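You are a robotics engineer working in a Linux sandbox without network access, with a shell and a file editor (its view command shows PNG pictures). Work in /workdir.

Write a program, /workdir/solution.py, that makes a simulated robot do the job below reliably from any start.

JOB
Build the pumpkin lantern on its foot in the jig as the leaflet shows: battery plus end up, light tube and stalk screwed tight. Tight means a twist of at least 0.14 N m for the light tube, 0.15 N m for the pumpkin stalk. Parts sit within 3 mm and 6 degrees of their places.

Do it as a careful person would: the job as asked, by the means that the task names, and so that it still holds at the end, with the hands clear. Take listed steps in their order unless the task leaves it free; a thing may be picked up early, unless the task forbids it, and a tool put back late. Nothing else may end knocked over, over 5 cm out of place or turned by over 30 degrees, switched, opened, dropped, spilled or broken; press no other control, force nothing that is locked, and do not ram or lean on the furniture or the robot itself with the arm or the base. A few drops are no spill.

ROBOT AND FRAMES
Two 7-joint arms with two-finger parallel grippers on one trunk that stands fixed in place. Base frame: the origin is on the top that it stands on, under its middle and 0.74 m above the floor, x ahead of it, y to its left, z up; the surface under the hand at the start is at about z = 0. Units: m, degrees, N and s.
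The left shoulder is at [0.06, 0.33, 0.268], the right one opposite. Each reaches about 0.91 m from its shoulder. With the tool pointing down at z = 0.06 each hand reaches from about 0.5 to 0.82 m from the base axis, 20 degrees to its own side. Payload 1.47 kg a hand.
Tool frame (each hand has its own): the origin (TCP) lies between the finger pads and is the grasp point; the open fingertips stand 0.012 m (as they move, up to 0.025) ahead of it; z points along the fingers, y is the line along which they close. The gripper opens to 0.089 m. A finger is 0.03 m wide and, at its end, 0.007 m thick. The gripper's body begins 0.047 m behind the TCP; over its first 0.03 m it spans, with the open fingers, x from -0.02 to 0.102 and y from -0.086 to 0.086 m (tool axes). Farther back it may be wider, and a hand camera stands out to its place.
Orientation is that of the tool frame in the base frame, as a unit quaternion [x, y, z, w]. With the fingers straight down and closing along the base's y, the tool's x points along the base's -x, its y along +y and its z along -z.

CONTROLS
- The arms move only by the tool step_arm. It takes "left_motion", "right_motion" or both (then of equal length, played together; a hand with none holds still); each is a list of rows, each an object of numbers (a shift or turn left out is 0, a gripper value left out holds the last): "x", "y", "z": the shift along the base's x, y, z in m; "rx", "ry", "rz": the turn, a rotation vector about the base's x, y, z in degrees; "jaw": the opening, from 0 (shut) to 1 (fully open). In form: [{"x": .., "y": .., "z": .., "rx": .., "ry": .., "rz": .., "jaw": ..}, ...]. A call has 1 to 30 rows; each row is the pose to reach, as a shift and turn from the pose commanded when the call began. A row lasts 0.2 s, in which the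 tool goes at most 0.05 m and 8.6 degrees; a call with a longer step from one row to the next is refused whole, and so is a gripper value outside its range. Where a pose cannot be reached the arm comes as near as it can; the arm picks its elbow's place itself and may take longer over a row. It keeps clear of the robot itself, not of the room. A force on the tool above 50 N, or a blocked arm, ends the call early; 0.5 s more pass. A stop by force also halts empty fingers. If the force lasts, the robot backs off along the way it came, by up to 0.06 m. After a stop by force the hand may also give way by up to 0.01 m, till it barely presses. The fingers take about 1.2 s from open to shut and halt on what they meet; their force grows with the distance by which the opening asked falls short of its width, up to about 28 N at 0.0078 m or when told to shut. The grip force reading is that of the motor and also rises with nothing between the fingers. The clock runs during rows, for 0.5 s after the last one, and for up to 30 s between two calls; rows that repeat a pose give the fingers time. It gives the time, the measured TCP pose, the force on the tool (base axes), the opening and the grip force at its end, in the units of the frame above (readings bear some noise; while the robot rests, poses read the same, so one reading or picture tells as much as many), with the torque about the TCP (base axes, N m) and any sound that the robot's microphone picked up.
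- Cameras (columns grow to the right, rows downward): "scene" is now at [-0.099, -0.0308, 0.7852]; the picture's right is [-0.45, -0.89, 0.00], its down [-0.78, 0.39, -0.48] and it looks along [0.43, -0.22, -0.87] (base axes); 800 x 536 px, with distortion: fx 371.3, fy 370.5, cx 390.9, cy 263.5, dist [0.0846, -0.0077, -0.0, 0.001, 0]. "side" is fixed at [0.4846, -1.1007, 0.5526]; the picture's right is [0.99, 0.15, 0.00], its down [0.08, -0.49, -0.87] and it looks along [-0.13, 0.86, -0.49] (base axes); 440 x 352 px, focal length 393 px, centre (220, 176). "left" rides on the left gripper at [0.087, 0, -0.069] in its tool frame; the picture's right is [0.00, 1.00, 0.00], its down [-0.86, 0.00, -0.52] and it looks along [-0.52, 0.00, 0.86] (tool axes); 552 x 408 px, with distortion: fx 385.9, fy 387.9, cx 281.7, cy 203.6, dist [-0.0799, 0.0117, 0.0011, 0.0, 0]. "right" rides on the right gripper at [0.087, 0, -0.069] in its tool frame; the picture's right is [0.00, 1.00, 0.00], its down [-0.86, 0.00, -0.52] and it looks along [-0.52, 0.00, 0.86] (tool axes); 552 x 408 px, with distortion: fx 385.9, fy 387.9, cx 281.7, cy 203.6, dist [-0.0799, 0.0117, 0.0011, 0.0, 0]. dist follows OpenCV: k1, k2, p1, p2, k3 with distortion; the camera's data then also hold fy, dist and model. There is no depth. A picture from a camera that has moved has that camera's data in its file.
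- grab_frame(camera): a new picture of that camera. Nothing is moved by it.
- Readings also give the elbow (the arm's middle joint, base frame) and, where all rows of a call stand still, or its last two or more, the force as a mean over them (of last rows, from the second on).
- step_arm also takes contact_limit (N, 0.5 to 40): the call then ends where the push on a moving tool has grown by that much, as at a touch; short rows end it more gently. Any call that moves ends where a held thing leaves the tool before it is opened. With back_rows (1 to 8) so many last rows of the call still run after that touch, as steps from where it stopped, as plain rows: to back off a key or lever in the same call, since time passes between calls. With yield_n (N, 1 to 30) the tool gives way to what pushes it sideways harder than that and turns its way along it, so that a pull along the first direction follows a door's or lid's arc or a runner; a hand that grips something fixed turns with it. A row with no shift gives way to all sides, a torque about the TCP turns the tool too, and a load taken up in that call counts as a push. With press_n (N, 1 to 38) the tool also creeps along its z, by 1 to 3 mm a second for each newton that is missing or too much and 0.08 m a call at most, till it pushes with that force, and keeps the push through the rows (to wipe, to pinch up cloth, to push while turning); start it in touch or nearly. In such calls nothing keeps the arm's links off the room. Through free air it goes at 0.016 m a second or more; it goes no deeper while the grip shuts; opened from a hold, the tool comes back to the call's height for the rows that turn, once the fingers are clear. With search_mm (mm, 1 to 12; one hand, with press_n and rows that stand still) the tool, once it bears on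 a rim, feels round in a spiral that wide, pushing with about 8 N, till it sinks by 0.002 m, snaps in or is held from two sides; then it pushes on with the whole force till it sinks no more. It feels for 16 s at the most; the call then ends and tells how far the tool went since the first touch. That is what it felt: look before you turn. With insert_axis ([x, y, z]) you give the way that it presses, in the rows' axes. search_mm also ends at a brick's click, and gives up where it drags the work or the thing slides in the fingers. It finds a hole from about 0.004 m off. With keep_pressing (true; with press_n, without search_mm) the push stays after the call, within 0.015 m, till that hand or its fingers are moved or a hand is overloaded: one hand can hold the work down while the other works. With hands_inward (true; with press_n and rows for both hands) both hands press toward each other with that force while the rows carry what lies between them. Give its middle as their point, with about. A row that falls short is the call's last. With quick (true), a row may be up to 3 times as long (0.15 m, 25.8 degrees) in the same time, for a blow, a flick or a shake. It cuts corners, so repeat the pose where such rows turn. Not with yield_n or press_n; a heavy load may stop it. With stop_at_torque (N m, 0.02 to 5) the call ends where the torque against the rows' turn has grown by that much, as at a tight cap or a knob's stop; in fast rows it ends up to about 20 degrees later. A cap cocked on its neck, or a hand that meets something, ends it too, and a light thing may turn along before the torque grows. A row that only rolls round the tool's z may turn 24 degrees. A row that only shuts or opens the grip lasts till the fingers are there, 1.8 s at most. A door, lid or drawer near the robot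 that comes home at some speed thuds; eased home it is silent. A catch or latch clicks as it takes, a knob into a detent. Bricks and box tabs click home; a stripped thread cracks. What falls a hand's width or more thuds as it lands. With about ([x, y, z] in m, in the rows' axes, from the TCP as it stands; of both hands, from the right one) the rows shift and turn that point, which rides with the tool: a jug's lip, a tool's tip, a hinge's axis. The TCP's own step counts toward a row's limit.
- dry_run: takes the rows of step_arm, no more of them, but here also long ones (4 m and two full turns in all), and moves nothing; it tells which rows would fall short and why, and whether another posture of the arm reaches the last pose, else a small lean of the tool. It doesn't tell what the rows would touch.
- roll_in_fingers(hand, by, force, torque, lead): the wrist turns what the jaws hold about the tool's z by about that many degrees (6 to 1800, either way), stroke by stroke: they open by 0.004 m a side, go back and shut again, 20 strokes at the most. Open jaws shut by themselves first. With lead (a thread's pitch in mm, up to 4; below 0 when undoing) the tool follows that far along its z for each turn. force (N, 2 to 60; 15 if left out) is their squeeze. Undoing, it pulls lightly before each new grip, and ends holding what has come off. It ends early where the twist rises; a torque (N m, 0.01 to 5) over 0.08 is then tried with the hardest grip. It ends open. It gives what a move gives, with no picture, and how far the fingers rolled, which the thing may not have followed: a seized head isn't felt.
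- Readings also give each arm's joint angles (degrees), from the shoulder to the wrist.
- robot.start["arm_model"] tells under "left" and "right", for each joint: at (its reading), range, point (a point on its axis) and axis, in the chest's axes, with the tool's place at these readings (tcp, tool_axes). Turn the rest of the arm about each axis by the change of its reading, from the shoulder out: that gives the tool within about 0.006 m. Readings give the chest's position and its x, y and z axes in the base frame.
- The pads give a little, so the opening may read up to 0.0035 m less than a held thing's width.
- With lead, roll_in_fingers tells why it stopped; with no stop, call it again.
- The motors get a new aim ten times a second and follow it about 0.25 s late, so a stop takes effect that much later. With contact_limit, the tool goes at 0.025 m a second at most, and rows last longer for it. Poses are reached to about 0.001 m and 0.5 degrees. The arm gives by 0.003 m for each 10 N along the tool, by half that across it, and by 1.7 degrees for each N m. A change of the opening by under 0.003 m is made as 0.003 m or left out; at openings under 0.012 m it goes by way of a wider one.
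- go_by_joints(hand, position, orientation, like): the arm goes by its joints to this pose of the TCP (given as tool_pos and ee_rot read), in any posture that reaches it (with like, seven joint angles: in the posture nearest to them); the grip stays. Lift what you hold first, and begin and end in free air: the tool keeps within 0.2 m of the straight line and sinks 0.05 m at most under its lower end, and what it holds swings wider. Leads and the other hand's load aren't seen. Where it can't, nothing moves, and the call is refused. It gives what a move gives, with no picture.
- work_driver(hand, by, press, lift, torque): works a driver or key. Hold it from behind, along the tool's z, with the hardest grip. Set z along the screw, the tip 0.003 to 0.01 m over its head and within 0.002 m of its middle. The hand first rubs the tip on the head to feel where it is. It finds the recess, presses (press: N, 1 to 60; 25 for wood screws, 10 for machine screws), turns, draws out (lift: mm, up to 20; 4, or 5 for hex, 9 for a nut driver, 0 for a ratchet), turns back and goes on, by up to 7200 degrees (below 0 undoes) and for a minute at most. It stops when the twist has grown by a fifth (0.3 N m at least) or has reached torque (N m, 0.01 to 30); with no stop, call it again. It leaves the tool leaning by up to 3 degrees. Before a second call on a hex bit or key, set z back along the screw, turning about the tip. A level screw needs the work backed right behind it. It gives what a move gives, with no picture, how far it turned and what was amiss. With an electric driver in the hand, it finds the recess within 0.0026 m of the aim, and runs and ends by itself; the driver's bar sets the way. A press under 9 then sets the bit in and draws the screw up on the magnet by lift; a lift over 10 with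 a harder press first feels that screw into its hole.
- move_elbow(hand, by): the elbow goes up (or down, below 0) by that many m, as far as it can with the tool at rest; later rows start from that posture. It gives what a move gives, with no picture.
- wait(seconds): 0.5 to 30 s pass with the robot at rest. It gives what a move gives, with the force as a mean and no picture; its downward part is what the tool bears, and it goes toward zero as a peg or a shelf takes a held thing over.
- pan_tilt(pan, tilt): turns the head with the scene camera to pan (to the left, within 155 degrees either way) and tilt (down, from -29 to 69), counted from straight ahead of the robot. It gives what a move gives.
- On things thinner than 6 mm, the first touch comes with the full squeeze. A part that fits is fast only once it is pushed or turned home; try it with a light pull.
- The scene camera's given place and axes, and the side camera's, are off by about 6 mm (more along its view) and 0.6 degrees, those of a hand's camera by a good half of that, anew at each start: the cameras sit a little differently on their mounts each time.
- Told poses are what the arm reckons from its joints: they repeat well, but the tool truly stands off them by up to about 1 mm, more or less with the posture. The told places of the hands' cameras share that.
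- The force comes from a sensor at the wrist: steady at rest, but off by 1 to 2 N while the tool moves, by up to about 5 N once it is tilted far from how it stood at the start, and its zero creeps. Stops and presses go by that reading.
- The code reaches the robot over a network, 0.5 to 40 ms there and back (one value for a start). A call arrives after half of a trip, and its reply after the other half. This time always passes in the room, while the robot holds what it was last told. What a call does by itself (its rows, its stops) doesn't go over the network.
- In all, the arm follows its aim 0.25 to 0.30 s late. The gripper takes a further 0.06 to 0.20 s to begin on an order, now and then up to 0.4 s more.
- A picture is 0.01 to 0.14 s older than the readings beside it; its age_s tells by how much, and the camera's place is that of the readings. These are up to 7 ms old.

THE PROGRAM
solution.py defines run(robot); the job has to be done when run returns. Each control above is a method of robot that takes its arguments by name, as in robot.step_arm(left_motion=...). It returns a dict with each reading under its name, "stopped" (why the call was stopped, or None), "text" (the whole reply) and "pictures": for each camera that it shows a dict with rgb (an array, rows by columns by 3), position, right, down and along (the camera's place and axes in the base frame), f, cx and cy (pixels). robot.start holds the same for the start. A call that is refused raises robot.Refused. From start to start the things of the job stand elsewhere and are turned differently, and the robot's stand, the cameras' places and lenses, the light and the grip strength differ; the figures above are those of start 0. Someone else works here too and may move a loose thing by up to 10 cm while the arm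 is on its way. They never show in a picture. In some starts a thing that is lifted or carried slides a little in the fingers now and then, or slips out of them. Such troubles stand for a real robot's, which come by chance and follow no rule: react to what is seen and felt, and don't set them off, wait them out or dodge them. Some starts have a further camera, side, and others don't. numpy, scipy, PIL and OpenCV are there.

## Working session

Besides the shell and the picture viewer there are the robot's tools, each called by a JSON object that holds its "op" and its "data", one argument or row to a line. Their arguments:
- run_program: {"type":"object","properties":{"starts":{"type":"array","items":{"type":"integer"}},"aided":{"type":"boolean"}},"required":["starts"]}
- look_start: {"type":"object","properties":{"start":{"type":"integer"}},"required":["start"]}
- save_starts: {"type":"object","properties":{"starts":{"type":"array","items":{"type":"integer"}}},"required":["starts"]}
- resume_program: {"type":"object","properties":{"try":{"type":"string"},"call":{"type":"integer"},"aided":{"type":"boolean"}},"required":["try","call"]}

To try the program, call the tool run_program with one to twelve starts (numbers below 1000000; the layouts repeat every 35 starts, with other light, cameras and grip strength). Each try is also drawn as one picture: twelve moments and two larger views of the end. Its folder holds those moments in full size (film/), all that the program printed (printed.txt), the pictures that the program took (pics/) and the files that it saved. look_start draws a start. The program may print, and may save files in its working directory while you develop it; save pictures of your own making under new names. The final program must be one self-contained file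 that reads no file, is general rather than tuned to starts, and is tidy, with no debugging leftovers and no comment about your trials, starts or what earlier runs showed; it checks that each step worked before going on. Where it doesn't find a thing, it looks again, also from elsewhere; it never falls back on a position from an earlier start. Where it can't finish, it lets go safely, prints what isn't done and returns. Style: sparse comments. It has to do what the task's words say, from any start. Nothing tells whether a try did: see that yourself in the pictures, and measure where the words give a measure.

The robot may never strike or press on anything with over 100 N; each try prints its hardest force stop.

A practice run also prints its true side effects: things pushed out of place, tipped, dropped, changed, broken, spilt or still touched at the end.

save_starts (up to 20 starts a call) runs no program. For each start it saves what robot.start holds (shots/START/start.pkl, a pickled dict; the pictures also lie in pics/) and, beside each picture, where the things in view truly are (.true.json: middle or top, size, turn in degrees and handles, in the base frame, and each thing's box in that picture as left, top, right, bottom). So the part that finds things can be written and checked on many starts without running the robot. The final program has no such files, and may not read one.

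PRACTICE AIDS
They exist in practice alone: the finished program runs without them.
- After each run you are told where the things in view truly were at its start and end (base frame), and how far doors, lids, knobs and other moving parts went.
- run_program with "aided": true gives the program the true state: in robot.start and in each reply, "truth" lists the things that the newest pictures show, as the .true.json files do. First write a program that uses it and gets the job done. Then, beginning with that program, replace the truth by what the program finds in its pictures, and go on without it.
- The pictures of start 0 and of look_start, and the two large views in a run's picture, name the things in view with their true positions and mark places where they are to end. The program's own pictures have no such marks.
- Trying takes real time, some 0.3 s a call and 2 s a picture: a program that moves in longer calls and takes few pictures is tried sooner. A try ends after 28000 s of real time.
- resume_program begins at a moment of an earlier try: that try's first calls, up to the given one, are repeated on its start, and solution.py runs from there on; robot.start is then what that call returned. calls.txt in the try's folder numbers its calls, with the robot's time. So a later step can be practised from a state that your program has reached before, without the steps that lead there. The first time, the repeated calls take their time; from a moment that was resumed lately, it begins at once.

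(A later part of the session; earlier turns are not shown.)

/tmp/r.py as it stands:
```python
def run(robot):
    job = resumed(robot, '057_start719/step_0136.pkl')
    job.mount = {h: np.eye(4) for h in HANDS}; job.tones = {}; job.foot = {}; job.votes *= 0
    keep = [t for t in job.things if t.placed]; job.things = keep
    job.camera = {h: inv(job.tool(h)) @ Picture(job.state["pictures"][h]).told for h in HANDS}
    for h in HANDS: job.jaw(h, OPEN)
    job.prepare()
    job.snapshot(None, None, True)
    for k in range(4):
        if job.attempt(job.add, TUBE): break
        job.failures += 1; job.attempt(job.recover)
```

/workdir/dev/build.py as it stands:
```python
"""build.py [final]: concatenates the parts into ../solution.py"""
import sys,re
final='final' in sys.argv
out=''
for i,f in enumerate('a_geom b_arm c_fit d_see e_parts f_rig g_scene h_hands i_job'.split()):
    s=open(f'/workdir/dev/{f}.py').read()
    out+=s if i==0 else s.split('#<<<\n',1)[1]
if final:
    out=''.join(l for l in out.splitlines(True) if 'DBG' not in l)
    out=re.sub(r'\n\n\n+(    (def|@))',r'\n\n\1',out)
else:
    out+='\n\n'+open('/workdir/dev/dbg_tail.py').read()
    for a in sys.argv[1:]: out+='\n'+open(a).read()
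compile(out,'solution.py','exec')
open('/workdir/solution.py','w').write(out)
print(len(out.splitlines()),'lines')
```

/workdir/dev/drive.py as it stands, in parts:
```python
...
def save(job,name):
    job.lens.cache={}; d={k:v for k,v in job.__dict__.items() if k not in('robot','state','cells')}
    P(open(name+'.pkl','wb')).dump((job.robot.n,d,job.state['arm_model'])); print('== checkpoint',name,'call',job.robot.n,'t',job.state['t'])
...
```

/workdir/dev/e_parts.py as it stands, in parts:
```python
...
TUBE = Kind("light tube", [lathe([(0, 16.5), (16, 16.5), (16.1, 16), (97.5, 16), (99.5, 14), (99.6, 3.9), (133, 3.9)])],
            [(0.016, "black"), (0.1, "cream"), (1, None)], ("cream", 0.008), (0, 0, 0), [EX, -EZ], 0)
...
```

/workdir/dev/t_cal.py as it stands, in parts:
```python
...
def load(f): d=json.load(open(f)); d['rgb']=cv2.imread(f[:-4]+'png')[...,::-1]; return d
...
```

```bash
cd /workdir/dev; cat g_scene.py
```

```text
from f_rig import *
#<<<


# ---------------------------------------------------------------- knowing the table

class Scene(Rig):
    """Finds the leaflet, the foot and the parts, and keeps track of them."""

    def __init__(self, robot):
        super().__init__(robot)
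        self.leaflet, self.foot, self.in_vain, self.doubts = None, {}, [], []
        self.cells = np.stack(np.meshgrid(np.arange(-0.1, 0.85, 0.004), np.arange(-0.7, 0.7, 0.004), [0.018]), -1)[:, :, 0]
        self.votes = np.zeros(self.cells.shape[:2])

    def set_leaflet(self, pose):
        self.leaflet = flat(*pose)
        self.solids["leaflet"] = apply(self.leaflet, leaflet_points())
        # The wall behind it runs square to the foot, and nearly so to the leaflet.
        backs = [T[:3, 1] for T in self.foot.values()] or [turn(EZ, a) @ self.leaflet[:3, 1] for a in (-5, 5)]
        self.walls = [(EX, -0.3)] + [(-back, -back @ self.leaflet[:3, 3] - 0.085) for back in backs]

    def asides(self, hand, spot):
        """Each (joints, tool pose, opening) in which this arm leaves room for the other one's work at a spot, the best first."""
        arm, here = self.arms[hand], self.joints(hand)
        q = np.radians([[a, b, 0, c, 0, 180 - b - c, np.degrees(here[6])]
                        for a in range(-120, 51, 10) for b, c in ((-50, 145), (-38, 135), (-22, 128))])
        q = np.vstack([q, here])
        tools, top = arm.tool(q), [*spot[:2], 0.45]
        work = np.vstack([np.linspace([*spot[:2], 0.05], top, 9), np.linspace(top, self.arms[OTHER[hand]].shoulder + 0.25 * EZ, 9)])
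        body = np.hstack([arm.spheres(arm.links(q))[:, arm.link >= 2], tools[:, None, :3, 3] + np.outer([0, 0.05, 0.1], EZ)])
        room = cKDTree(work).query(body)[0]
        cost = np.exp(-room / 0.09).sum(1) + 15 * np.maximum(0.25 - room.min(1), 0) + 0.15 * np.abs(q - here).max(1)
        clear = (self.space(hand, other=self.folded(OTHER[hand])).slack(q) >= 0) & (abs(tools[:, 1, 3]) < 0.62)
        cost[-1] += -0.15 if clear[-1] and tools[-1, 2, 3] > 0.24 else 9
        clear[-1] = True
        return [(q[i], tools[i], self.width(hand)) for i in np.argsort(cost) if clear[i]]

    def folded(self, hand):
        q = np.radians([-30.0, -38, 0, 135, 0, 83, 0])
        return q, self.arms[hand].tool(q)[0], OPEN

    def step_aside(self, hand, spot):
        """Takes this arm out of the way of the other one's work at a spot; False if it cannot pass."""
        return any(np.abs(q - self.joints(hand)).max() < 0.02 or self.travel(hand, tool, q)
                   for q, tool, _ in self.asides(hand, spot)[:5])

    def make_room(self, hand, spot):
        """Takes the other arm out of this one's way, which lets it pass first if need be."""
        if not self.step_aside(OTHER[hand], spot):
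            self.step_aside(hand, spot)
            self.step_aside(OTHER[hand], spot)

    def view(self, hand, target, choices, past=0.0):
        """A picture from the best (distance, azimuth, slant, cost) that can be reached, or None.

        Aimed past the target, the picture shows it clear of the fingers."""
        goals = [self.view_pose(hand, target + past * heading(c[1]), *c[:3]) for c in choices]
        if self.go(hand, goals, [c[3] for c in choices]) is None:
            return None
        return self.picture(hand)

    def settle(self):
        """Finds the leaflet and the foot, and sets each hand's camera right on the foot."""
        for head in ((), (0, 45), (35, 50), (-35, 50)):
            if head:
                self.call("pan_tilt", pan=head[0], tilt=head[1])
            pics = [self.picture(camera) for camera in ("scene", *HANDS)]
            foot, score = find_foot(pics[0], (0.35, 0), 0.45)
            pose, contrast = find_leaflet(pics, foot if score > 0.15 else None)
            if contrast > (0.02 if score > 0.15 else 0.045):
                break
        else:
            raise Trouble("the leaflet was not found")
        self.set_leaflet(pose)
        spot = foot[:3, 3] if score > 0.15 else apply(self.leaflet, (0, -0.3, 0))
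        for hand in self.by_distance(spot):
            self.make_room(hand, spot)
            spot = self.calibrate(hand, spot)
        ahead = bearing(self.leaflet[:3, 1])
        pic = self.view(hand, apply(self.leaflet, (0, -0.03, 0.11)),
                        [(d, ahead + a, s, abs(a) / 30 + abs(s - 50) / 20) for d in (0.42, 0.48)
                         for a in (-30, -15, 0, 15, 30) for s in (35, 50, 60)])
        better, contrast = find_leaflet([pic], self.foot[hand], pose) if pic else (None, 0)
        self.set_leaflet(better if contrast > 0.04 else pose)

    def by_distance(self, spot):
        return sorted(HANDS, key=lambda h: np.linalg.norm(self.tool(h)[:2, 3] - spot[:2]))

    def by_shoulder(self, spot):
        return sorted(HANDS, key=lambda h: np.linalg.norm(self.arms[h].shoulder - spot))

    def foot_views(self, hand, spot, ways):
        """Pictures of the foot from about these (azimuth off the arm's line, slant)."""
        out = bearing(spot - self.arms[hand].shoulder)
        pics = [self.view(hand, spot, [(d, out + azimuth + a, slant + s, abs(a) / 20 - s / 10 + 10 * d)
                                       for d in (0.23, 0.27, 0.31, 0.35) for a in (-40, -20, 0, 20, 40) for s in (0, -12)])
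                for azimuth, slant in ways]
        return [pic for pic in pics if pic]

    def calibrate(self, hand, spot):
        out = bearing(spot - self.arms[hand].shoulder)
        for distance in (0.24, 0.32, 0.42):
            pic = self.view(hand, spot, [(distance, out + a, s, abs(a) / 90) for a in range(-90, 91, 30) for s in (10, 25)])
            foot, score = find_foot(pic, spot, distance / 2) if pic else (None, 0)
            if score > 0.15:
                break
        else:
            raise Trouble("the foot was not found")
        pics = [pic] + self.foot_views(hand, foot[:3, 3], ((0, 45), (-90, 30), (180, 20), (90, 30)))
        foot, mount, share = fit_foot(pics, foot, True)
        log("cal", hand, len(pics), round(share, 2), mount[:3, 3] * 1000, np.degrees(rotvec(mount[:3, :3])), foot[:3, 3] * 1000, bearing(foot[:3, 0]))  # DBG
        if share < 0.4:
            raise Trouble("the foot could not be measured")
        foot = foot @ flat(0, 0, 60 * np.round(wrap(bearing(self.leaflet[:3, 0]) - bearing(foot[:3, 0])) / 60))
        self.foot[hand], self.mount[hand], self.lens = foot, mount, pic
        self.solids["foot"] = apply(foot, np.vstack([
            lathe([(20, r) for r in range(5, 66, 6)], 60).reshape(-1, 3), lathe([(10, 63), (32, 11)], 60).reshape(-1, 3)]))
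        self.observe([pic])
        return foot[:3, 3]

    def remeasure_foot(self):
        """The foot has some play in the jig."""
        for hand in self.by_distance(self.foot["left"][:3, 3]):
            self.make_room(hand, self.foot[hand][:3, 3])
            pics = self.foot_views(hand, self.foot[hand][:3, 3], ((-90, 25), (90, 25)))
            for pic in pics:
                self.screen(pic)
            foot, _, share = fit_foot(pics, self.foot[hand]) if pics else (None, None, 0)
            if pics: log("foot", hand, len(pics), round(share, 2), (inv(self.foot[hand]) @ foot)[:3, 3] * 1000, bearing((inv(self.foot[hand]) @ foot)[:3, 0]))  # DBG
            if share > 0.6:
                self.foot[hand] = foot

    def screen(self, pic, but=()):
        """Enters the leaflet, the assembled parts and those in the hands in a picture, once."""
        if pic.fixed is not None:
            return
        slope = BOARD[3] - BOARD[0]
        face = frame(BOARD[0], axes(np.cross(EX, slope), EX))
        block_boxes(pic, self.leaflet @ face, np.array([[[-0.004, -0.003, -0.12], [0.424, np.linalg.norm(slope) + 0.008, -0.004]]]))
        pic.fixed = pic.hidden
        for foot in self.foot.values():
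            block(pic, apply(foot, [0.032 * EZ]), SOCKET.mask(pic, foot))
        poses = [(t, t.pose) for t in self.things if t.placed] + [(t, self.tool(h) @ t.pose) for h, t in self.held.items() if t]
        for thing, T in poses:
            if thing not in but:
                mask = thing.kind.shape.mask(pic, T)
                block(pic, apply(T, thing.kind.centre[None]), mask)
                pic.parts[thing.kind.name] = pic.parts.get(thing.kind.name, 0) | grown(mask, 7)

    def on_table(self, points):
        x, y, _ = apply(inv(self.leaflet), points).T
        return (abs(x) < 0.72) & (y > -0.76) & (y < 0.16) & (points[:, 0] > -0.12) & (self.reach(points) < 0.86)

    def reach(self, points):
        return np.min([np.linalg.norm((points - arm.shoulder)[:, :2], axis=1) for arm in self.arms.values()], axis=0)

    def credit(self, thing):
        """How well a loose part fits its pictures, less what speaks against it: lying off the top, or a grip in vain."""
        height = apply(thing.pose, thing.kind.hull)[:, 2].min()
        misses = sum(kind is thing.kind and gap(T, thing.pose)[0] < 0.008 and angle(T[:3, 2], thing.pose[:3, 2]) < 20
                     for kind, T in self.in_vain)
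        return thing.quality - 4 * np.clip(height - 0.005, 0, 0.02) - 0.08 * misses

    def observe(self, pics):
        """Brings the list of loose parts up to date with these pictures."""
        for pic in pics:
            self.screen(pic)
        taken = [np.zeros_like(pic.hidden) for pic in pics]

        def claim(thing):
            for pic, mask in zip(pics, taken):
                mask |= grown(thing.kind.shape.mask(pic, thing.pose), 7)

        for thing in [t for t in self.things if not t.placed]:
            if agreement(thing.kind, pics, [thing.pose])[0][0] > 0.45:
                better = refit(thing.kind, pics, thing.pose)
                if self.credit(better) < 0.86:
                    other = locate(thing.kind, pics, pics[0].project(thing.centre()), self.rng, self.credit, True)
                    if not any(t is not thing and t.kind is thing.kind and np.linalg.norm(t.centre() - other.centre()) < 0.015
                               for t in self.things):
                        better = max(better, other, key=self.credit)
                if better.quality > thing.kind.least and np.linalg.norm(better.centre() - thing.centre()) < 0.025:
                    if len(pics) > 1 or better.quality * better.shown > 0.9 * thing.quality * thing.shown:
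                        thing.pose, thing.quality, thing.shown = better.pose, better.quality, better.shown
                elif missed(thing, pics, 0.5) or len(pics) > 1 and (thing.quality < 0.6 or missed(thing, pics[:1], 0.35)):
                    close = np.linalg.norm(pics[0].pose[:3, 3] - thing.centre()) < 0.37
                    if close or thing.quality < 0.6:
                        self.things.remove(thing)
                        continue
                    thing.quality -= 0.2
            claim(thing)
        for kind in KINDS:
            if sum(t.kind is kind and t.placed for t in self.things) < kind.count:
                for k, pic in enumerate(pics):
                    self.discover(kind, pics[k:] + pics[:k], taken[k], claim)
        self.things.sort(key=lambda t: -t.placed - t.quality * t.shown)
        self.things = [t for i, t in enumerate(self.things) if t.placed or not any(
            u.kind is t.kind and np.linalg.norm(u.centre() - t.centre()) < 0.02 for u in self.things[:i])]
        for pic, mask in zip(pics, taken):
            self.map_wood(pic, mask)

    def discover(self, kind, pics, taken, claim):
        pic = pics[0]
        name, depth = kind.mark
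        missing = sum(t.kind is kind for t in self.things) < kind.count
        patches = (unexplained(pic, kind) > 0) & (missing | (pic.hidden == 0))
        for _ in range(10):
            free = closed(patches & (taken == 0), 3)
            _, labels, stats, _ = cv2.connectedComponentsWithStats(free)
            inner = cv2.distanceTransform(free, cv2.DIST_L2, 3)
            pixel = np.array(cv2.minMaxLoc(cv2.GaussianBlur(inner, (0, 0), 2))[3])
            spot = pic.on_plane([pixel], 0.015)
            scale = pic.focal[0] / np.linalg.norm(spot - pic.pose[:3, 3])
            if inner.max() < 2:
                return
            patch = labels == labels[pixel[1], pixel[0]]
            area = stats[labels[pixel[1], pixel[0]], cv2.CC_STAT_AREA] / (kind.radius * scale) ** 2
            if self.on_table(spot)[0] and inner.max() > depth * scale and 0.08 < area < 7 * kind.count:
                thing = locate(kind, [without(p, kind, self.things) for p in pics], pixel, self.rng, self.credit, missing)
                mask = kind.shape.mask(pic, thing.pose)
                halo = grown(mask, 17) > grown(mask, 7)
                spill = (colour(pic, name)[halo & ((pic.hidden | taken) == 0)] == 1).sum() / max(halo.sum(), 1)
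                if thing.quality > kind.least and thing.shown > (0.4 if kind is LOBE else 0.6) and (kind is LOBE or spill < 0.12):
                    self.things.append(thing)
                    claim(thing)
                    if taken[pixel[1], pixel[0]]:
                        continue
                elif missing:
                    self.doubts.append((kind, spot[0], abs(np.log(area))))
            y, x = np.ogrid[:pic.size[1], :pic.size[0]]
            patches &= ~(patch & ((np.hypot(x - pixel[0], y - pixel[1]) < 0.7 * kind.radius * scale) | (area > 7 * kind.count)))

    def map_wood(self, pic, taken):
        """Racks and holders: the places that look wooden from all sides."""
        px = pic.project(self.cells)
        clear = pic.inside(px, 2) & (sample(pic.hidden | taken, px) == 0)
        wood = cv2.morphologyEx(colour(pic, "wood"), cv2.MORPH_OPEN, np.ones((3, 3), np.uint8))
        wood = sample(closed(wood, 11), px) > 0
        self.votes += clear * np.where(wood, 1, -2)
        tops = self.cells[self.votes > 0]
        self.solids["wood"] = np.vstack([tops, tops * [1, 1, 0.5]])

    def survey(self, found, slants):
        """Looks over the table, each time where least was seen, until found() is true."""
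        cells = apply(self.leaflet, [(x, y, 0.01) for x in np.arange(-0.6, 0.61, 0.04) for y in np.arange(-0.66, 0.05, 0.04)
                                     if abs(x) > 0.22 or y < -0.1])
        cells = cells[(cells[:, 0] > -0.1) & (np.linalg.norm(cells, axis=1) > 0.06)]
        targets = cells[spread(cells, 0.11)]
        need = np.exp(-(np.linalg.norm(cells - self.foot["left"][:3, 3], axis=1) / 0.6) ** 4)
        for hand in sorted(HANDS, key=lambda h: abs(self.tool(h)[1, 3])):
            if found():
                return
            self.make_room(hand, 0.35 * EX)
            shoulder = self.arms[hand].shoulder
            goals = np.array([self.view_pose(hand, t, 0.43 - slants[0] / 500, bearing(t - shoulder) + a, s)
                              for t in targets if t[1] * shoulder[1] > -0.04 for a in range(0, 360, 60) for s in slants])
            local = [apply(inv(T @ self.camera[hand]), cells) for T in goals]
            shown = np.array([self.lens.inside(self.lens.lens(p) + [0, 25], 55) * np.minimum(1, 0.5 / abs(p[:, 2])) ** 2
                              for p in local]) * np.where(cells[:, 1] * shoulder[1] > -0.02, 1, 0.25)
            for _ in range(6):
                gain = shown @ need
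                best = [i for i in np.argsort(-gain)[:90] if gain[i] > 14]
                chosen = self.go(hand, goals[best], -6 * np.log(gain[best])) if best and not found() else None
                if chosen is None:
                    break
                pic = self.picture(hand)
                self.observe([pic])
                px = pic.project(cells)
                need *= 1 - pic.inside(px, 30) * np.where(sample(pic.hidden, px) > 0, 0.3, 0.95)

    def inspect(self, hand, spot, azimuth, nearest=0.23):
        """A close picture of a spot, from about 60 degrees off this azimuth."""
        self.make_room(hand, spot)
        choices = [(nearest + d, azimuth + a, s, abs(abs(a) - 60) / 60 + abs(s - 28) / 20 + 8 * d + self.rng.uniform(0, self.failures / 2))
                   for d in (0, 0.06, 0.13) for a in range(-180, 180, 30) for s in (15, 28, 45)]
        solids = cKDTree(np.vstack([self.solids["mast"], self.solids["leaflet"]]
                                   + [apply(t.pose, t.kind.points) for t in self.things if t.placed]))
        eyes = np.array([(self.view_pose(hand, spot + 0.025 * heading(c[1]), *c[:3]) @ self.camera[hand])[:3, 3] for c in choices])
        sight = solids.query(np.linspace(spot, eyes, 30)[3:], distance_upper_bound=0.05)[0].min(0)
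        pic = self.view(hand, spot, [(*c[:3], c[3] + 150 * max(0.035 - s, 0)) for c, s in zip(choices, sight)], 0.025)
        if pic is None:
            self.things = [t for t in self.things if t.placed or np.linalg.norm(t.centre() - spot) > 0.01]
            raise Trouble(f"the {hand} hand cannot get a close look")
        self.observe([pic])
        return pic

    def look_for(self, kind, spot):
        """Looks at a spot from up to three sides for a missing part, which may lie there in any way."""
        hand = self.by_shoulder(spot)[0]
        below = np.vstack([spot * [1, 1, 0], self.solids["foot"]] + [apply(t.pose, t.kind.points) for t in self.things if t.placed])
        spot = np.r_[spot[:2], 0.01 + below[np.linalg.norm((below - spot)[:, :2], axis=1) < 0.04, 2].max()]
        known, pics = self.loose(kind), []
        while len(pics) < 3 and not any(t not in known and np.linalg.norm(t.centre() - spot) < 0.3 for t in self.loose(kind)):
            azimuth = bearing(pics[0].pose[:3, 2]) + 60 * (len(pics) - 1) if pics else self.rng.uniform(0, 360)
            pics.insert(0, self.inspect(hand, spot, azimuth, 0.29))
            if len(pics) > 1:
                self.observe(pics[:2])
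        log("look_for", kind.name, spot, len(pics), [(t.centre(), round(t.quality, 2)) for t in self.loose(kind)])  # DBG

    def loose(self, kind):
        return [t for t in self.things if t.kind is kind and not t.placed]

    def find(self, kind):
        """Makes sure that a loose part of this kind is known."""
        if self.lost:
            lost, self.lost = self.lost, None
            self.attempt(self.look_for, *lost)
        for slants in ((5, 22), (25, 40)):
            self.doubts.clear()
            self.survey(lambda: self.loose(kind), slants)
            spots = [self.foot["left"][:3, 3]] + [d[1] for d in sorted(self.doubts, key=lambda d: d[2]) if d[0] is kind]
            spots = [p for i, p in enumerate(spots) if all(np.linalg.norm(p - q) > 0.06 for q in spots[:i])]
            for spot in spots[:4]:
                if not self.loose(kind):
                    self.attempt(self.look_for, kind, spot)
        if not self.loose(kind):
            raise Trouble(f"no loose {kind.name} was found")
```

```bash
cd /workdir/dev; python3 - <<'E'
s=open('/tmp/r.py').read()
s=s.replace("    for k in range(4):","    job.lost = (TUBE, np.array([0.78, -0.03, 0.02]))\n    for k in range(3):")
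open('/tmp/r.py','w').write(s)
E
python3 build.py /tmp/r.py; python3 - <<'E'
import json
for n in ('148','152','155'):
    import glob
    for f in glob.glob('/workdir/runs/065_start3029/pics/*.json')[:0]: print(f)
E
ls /workdir/runs/065_start3029/pics | grep png | head -70 | paste - - - - - -
```

```text
2573 lines
000_left.png	000_right.png	000_scene.png	000_side.png	001_scene.png	003_left.png
005_right.png	009_left.png	012_left.png	016_left.png	019_left.png	023_left.png
028_right.png	031_right.png	035_right.png	038_right.png	042_right.png	046_right.png
049_right.png	053_right.png	058_right.png	063_right.png	067_right.png	070_right.png
074_right.png	079_right.png	084_right.png	088_left.png	092_right.png	096_right.png
099_right.png	104_left.png	111_right.png	116_right.png	124_right.png	138_right.png
142_right.png	147_right.png	160_right.png	164_right.png	167_right.png	171_right.png
174_right.png	177_right.png	182_left.png	185_left.png	189_left.png	192_left.png
197_right.png	200_right.png	204_right.png	207_right.png	213_left.png	216_left.png
220_left.png	223_left.png	229_right.png	232_right.png	236_right.png	239_right.png
246_left.png	250_left.png	254_left.png	257_left.png	262_right.png	266_right.png
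269_right.png	273_right.png	278_left.png	281_left.png		
```

{"op": "resume_program", "data": {
  "try": "065_start3029",
  "call": 133
}}

```text
start 3029: the program ran to its end; ended at 683 s after 320 calls; force stops 0; side effects: none; picture: runs/067_start3029/film.png
truly, at the start (base frame, m): battery middle [0.099, 0.128, 0.025], turned 164.0 degrees; pumpkin lobe middle [0.185, -0.031, 0.019], turned 6.0 degrees; pumpkin lobe middle [0.252, -0.297, 0.019], turned 67.0 degrees; pumpkin lobe middle [0.312, -0.089, 0.019], turned -64.0 degrees; pumpkin lobe middle [0.411, -0.511, 0.019], turned 26.0 degrees; pumpkin lobe middle [0.598, -0.354, 0.019], turned 28.0 degrees; pumpkin lobe middle [0.372, -0.058, 0.019], turned -144.0 degrees; pumpkin crown middle [0.175, 0.089, 0.012], turned 138.0 degrees; pumpkin leaf middle [0.506, -0.424, 0.004], turned 169.0 degrees; light tube middle [0.5, -0.214, 0.016], turned -53.0 degrees; pumpkin stalk middle [0.728, -0.367, 0.016], turned 178.0 degrees; lantern leaflet middle [0.558, 0.06, 0.133], turned -54.0 degrees; lantern foot middle [0.375, -0.191, 0.016], turned -45.0 degrees
truly, at the end (base frame, m): battery middle [0.374, -0.191, 0.029], turned 67.0 degrees; pumpkin lobe middle [0.185, -0.031, 0.019], turned 6.0 degrees; pumpkin lobe middle [0.252, -0.297, 0.019], turned 67.0 degrees; pumpkin lobe middle [0.312, -0.089, 0.019], turned -64.0 degrees; pumpkin lobe middle [0.411, -0.511, 0.019], turned 26.0 degrees; pumpkin lobe middle [0.598, -0.354, 0.019], turned 28.0 degrees; pumpkin lobe middle [0.372, -0.058, 0.019], turned -144.0 degrees; pumpkin crown middle [0.175, 0.089, 0.012], turned 138.0 degrees; pumpkin leaf middle [0.506, -0.424, 0.004], turned 169.0 degrees; light tube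 middle [0.845, -0.019, 0.016], turned -135.0 degrees; pumpkin stalk middle [0.728, -0.367, 0.016], turned 178.0 degrees; lantern leaflet middle [0.558, 0.06, 0.133], turned -54.0 degrees; lantern foot middle [0.374, -0.191, 0.016], turned -44.0 degrees
add: the light tube is not where it was
add: the light tube is not where it was
add: the light tube is not where it was
```

```bash
cd /workdir; cut -c1-200 runs/067_start3029/log.txt | grep -v "forces\|tighten"; python3 - <<'E'
from PIL import Image
import json
fs=['runs/065_start3029/pics/%s.png'%n for n in ['138_right','142_right','147_right','160_right','164_right','167_right']]
W=Image.new('RGB',(1656,816))
for i,f in enumerate(fs):
    W.paste(Image.open(f).convert('RGB'),((i%3)*552,(i//3)*408))
    d=json.load(open(f.replace('.png','.json'))); print({k:d[k] for k in d if k in('position','along')})
W.save('/tmp/a.png')
E
```

```text
[234] fingers 0.07078518012505358 1.0
[234] cal right 5 0.96 [3.77 2.1  2.13] [-0.41  0.06 -0.06] [ 374.03 -191.63   -0.15] 15.606368762916908
[256] fingers 0.07054987267788093 1.0
[256] cal left 5 0.93 [-2.06  1.39  2.44] [-0.23  0.03 -0.21] [ 373.47 -190.94   -0.12] 15.78576848821638
[299] look_for light tube [ 0.78 -0.03  0.01] 3 []
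[342] look_for light tube [ 0.37 -0.19  0.06] 3 []
[357] look_for light tube [ 0.03 -0.48  0.01] 3 []
[372] look_for light tube [ 0.28 -0.73  0.01] 3 []
[390] look_for light tube [ 0.12 -0.59  0.01] 3 []
[437] look_for light tube [ 0.37 -0.19  0.06] 3 []
[451] look_for light tube [ 0.34 -0.87  0.01] 3 []
[472] look_for light tube [ 0.07 -0.49  0.01] 3 [(array([ 0.23, -0.22,  0.02]), np.float64(0.54))]
[482] TROUBLE add the light tube is not where it was | pick:1813 < fetch:2140 < add:2450
[519] look_for light tube [ 0.37 -0.19  0.06] 3 []
[535] look_for light tube [ 0.35 -0.73  0.01] 3 []
[549] look_for light tube [ 0.1  -0.57  0.01] 3 []
[559] look_for light tube [ 0.17 -0.59  0.01] 3 []
[575] TROUBLE add the light tube is not where it was | pick:1813 < fetch:2140 < add:2450
[623] look_for light tube [ 0.37 -0.19  0.06] 3 []
[639] look_for light tube [ 0.28 -0.68  0.01] 3 []
[651] look_for light tube [ 0.22 -0.73  0.01] 3 []
[664] look_for light tube [ 0.11 -0.52  0.01] 3 []
[683] TROUBLE add the light tube is not where it was | pick:1813 < fetch:2140 < add:2450
{'position': [0.3215, -0.2624, 0.247], 'along': [0.1977, 0.2773, -0.9402]}
{'position': [0.5195, -0.2901, 0.22], 'along': [-0.0549, 0.4706, -0.8806]}
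{'position': [0.4506, -0.2498, 0.1367], 'along': [0.4083, 0.3029, -0.8612]}
{'position': [0.7203, -0.1335, 0.2897], 'along': [-0.1271, -0.2289, -0.9651]}
{'position': [0.8067, -0.174, 0.2664], 'along': [-0.4728, -0.014, -0.8811]}
{'position': [0.7235, -0.219, 0.2743], 'along': [-0.3037, 0.363, -0.881]}
```

View /tmp/a.png

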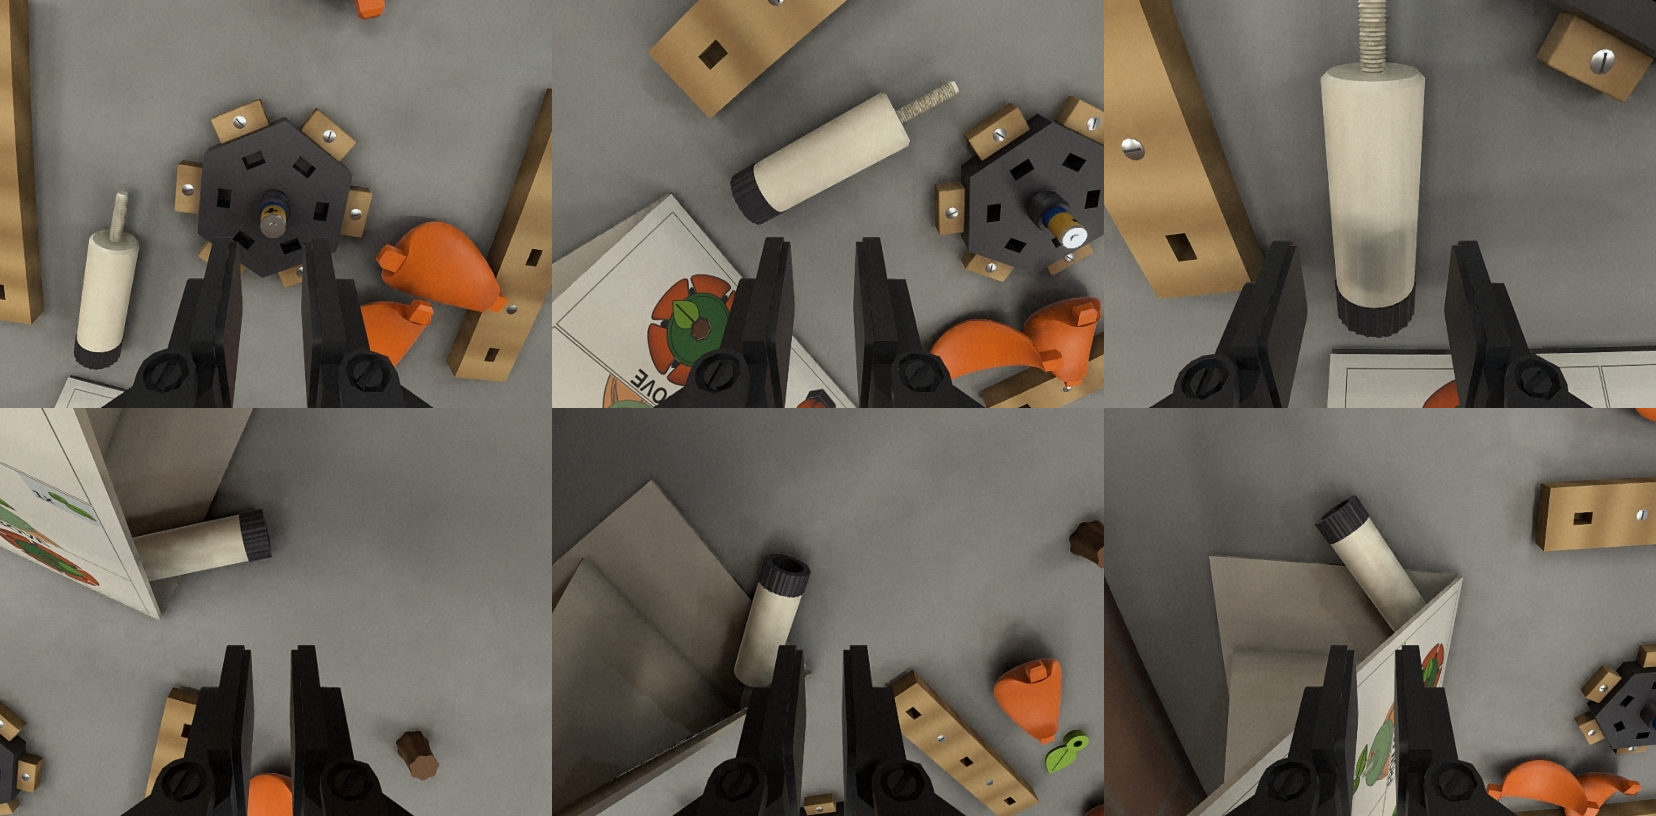

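View /workdir/runs/065_start3029/film.png

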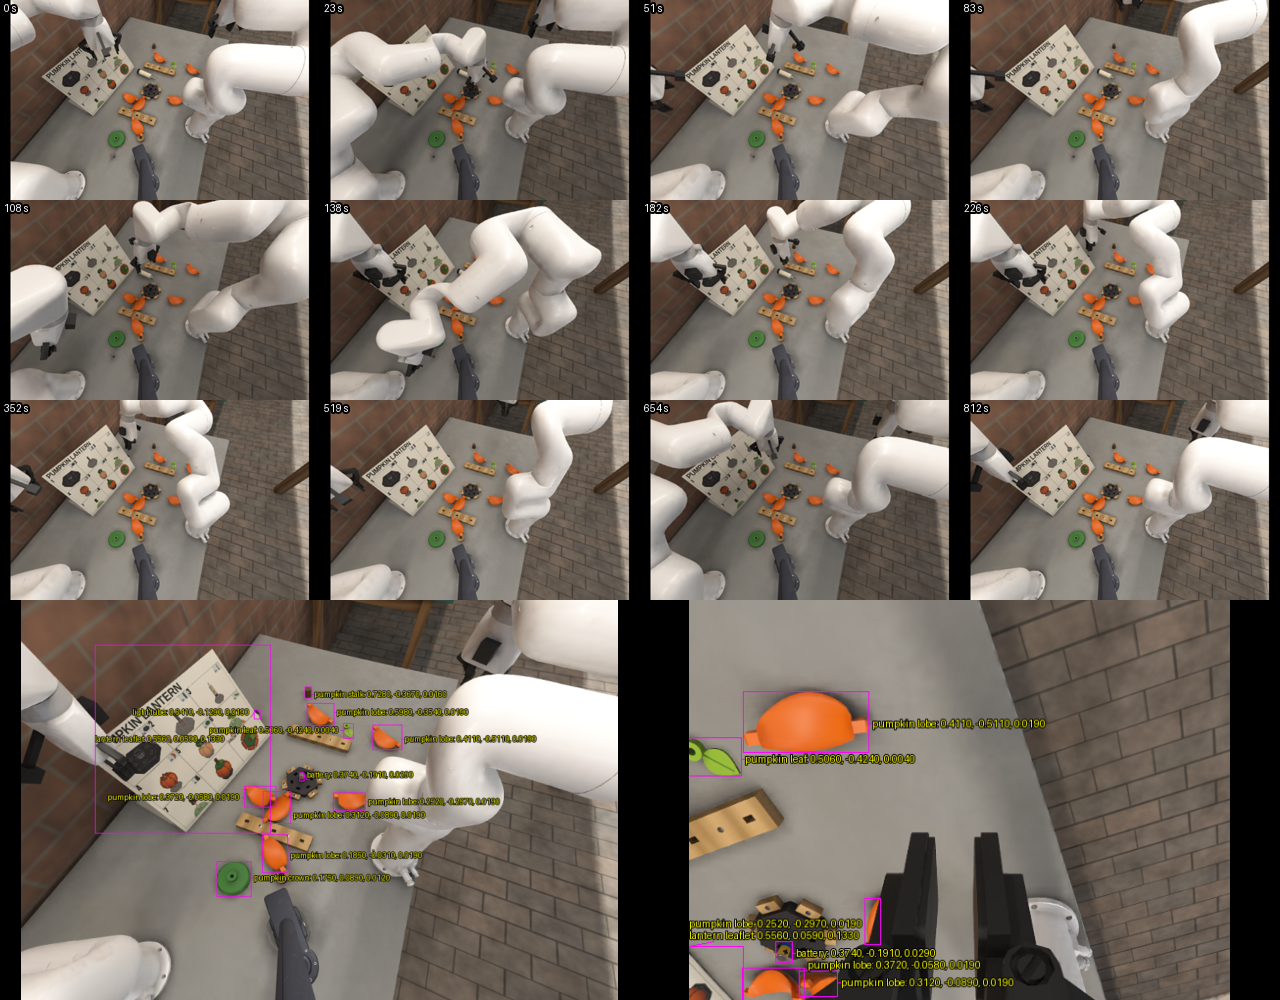

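```bash
cd /workdir/dev; sed -i 's/\[0.78, -0.03, 0.02\]/[0.66, -0.14, 0.02]/; s/range(3)/range(2)/' /tmp/r.py; python3 build.py /tmp/r.py
```

```text
2573 lines
```

{"op": "resume_program", "data": {
  "try": "065_start3029",
  "call": 148
}}

```text
start 3029: the program ran to its end; ended at 532 s after 217 calls; force stops 0; side effects: none; picture: runs/068_start3029/film.png
truly, at the start (base frame, m): battery middle [0.099, 0.128, 0.025], turned 164.0 degrees; pumpkin lobe middle [0.185, -0.031, 0.019], turned 6.0 degrees; pumpkin lobe middle [0.252, -0.297, 0.019], turned 67.0 degrees; pumpkin lobe middle [0.312, -0.089, 0.019], turned -64.0 degrees; pumpkin lobe middle [0.411, -0.511, 0.019], turned 26.0 degrees; pumpkin lobe middle [0.598, -0.354, 0.019], turned 28.0 degrees; pumpkin lobe middle [0.372, -0.058, 0.019], turned -144.0 degrees; pumpkin crown middle [0.175, 0.089, 0.012], turned 138.0 degrees; pumpkin leaf middle [0.506, -0.424, 0.004], turned 169.0 degrees; light tube middle [0.5, -0.214, 0.016], turned -53.0 degrees; pumpkin stalk middle [0.728, -0.367, 0.016], turned 178.0 degrees; lantern leaflet middle [0.558, 0.06, 0.133], turned -54.0 degrees; lantern foot middle [0.375, -0.191, 0.016], turned -45.0 degrees
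truly, at the end (base frame, m): battery middle [0.374, -0.191, 0.029], turned 67.0 degrees; pumpkin lobe middle [0.185, -0.031, 0.019], turned 6.0 degrees; pumpkin lobe middle [0.252, -0.297, 0.019], turned 67.0 degrees; pumpkin lobe middle [0.312, -0.089, 0.019], turned -64.0 degrees; pumpkin lobe middle [0.411, -0.511, 0.019], turned 26.0 degrees; pumpkin lobe middle [0.598, -0.354, 0.019], turned 28.0 degrees; pumpkin lobe middle [0.372, -0.058, 0.019], turned -144.0 degrees; pumpkin crown middle [0.175, 0.089, 0.012], turned 138.0 degrees; pumpkin leaf middle [0.506, -0.424, 0.004], turned 169.0 degrees; light tube middle [0.845, -0.019, 0.016], turned -135.0 degrees; pumpkin stalk middle [0.728, -0.367, 0.016], turned 178.0 degrees; lantern leaflet middle [0.558, 0.06, 0.133], turned -54.0 degrees; lantern foot middle [0.374, -0.191, 0.016], turned -44.0 degrees
add: the light tube is not where it was
add: the light tube is not where it was
```

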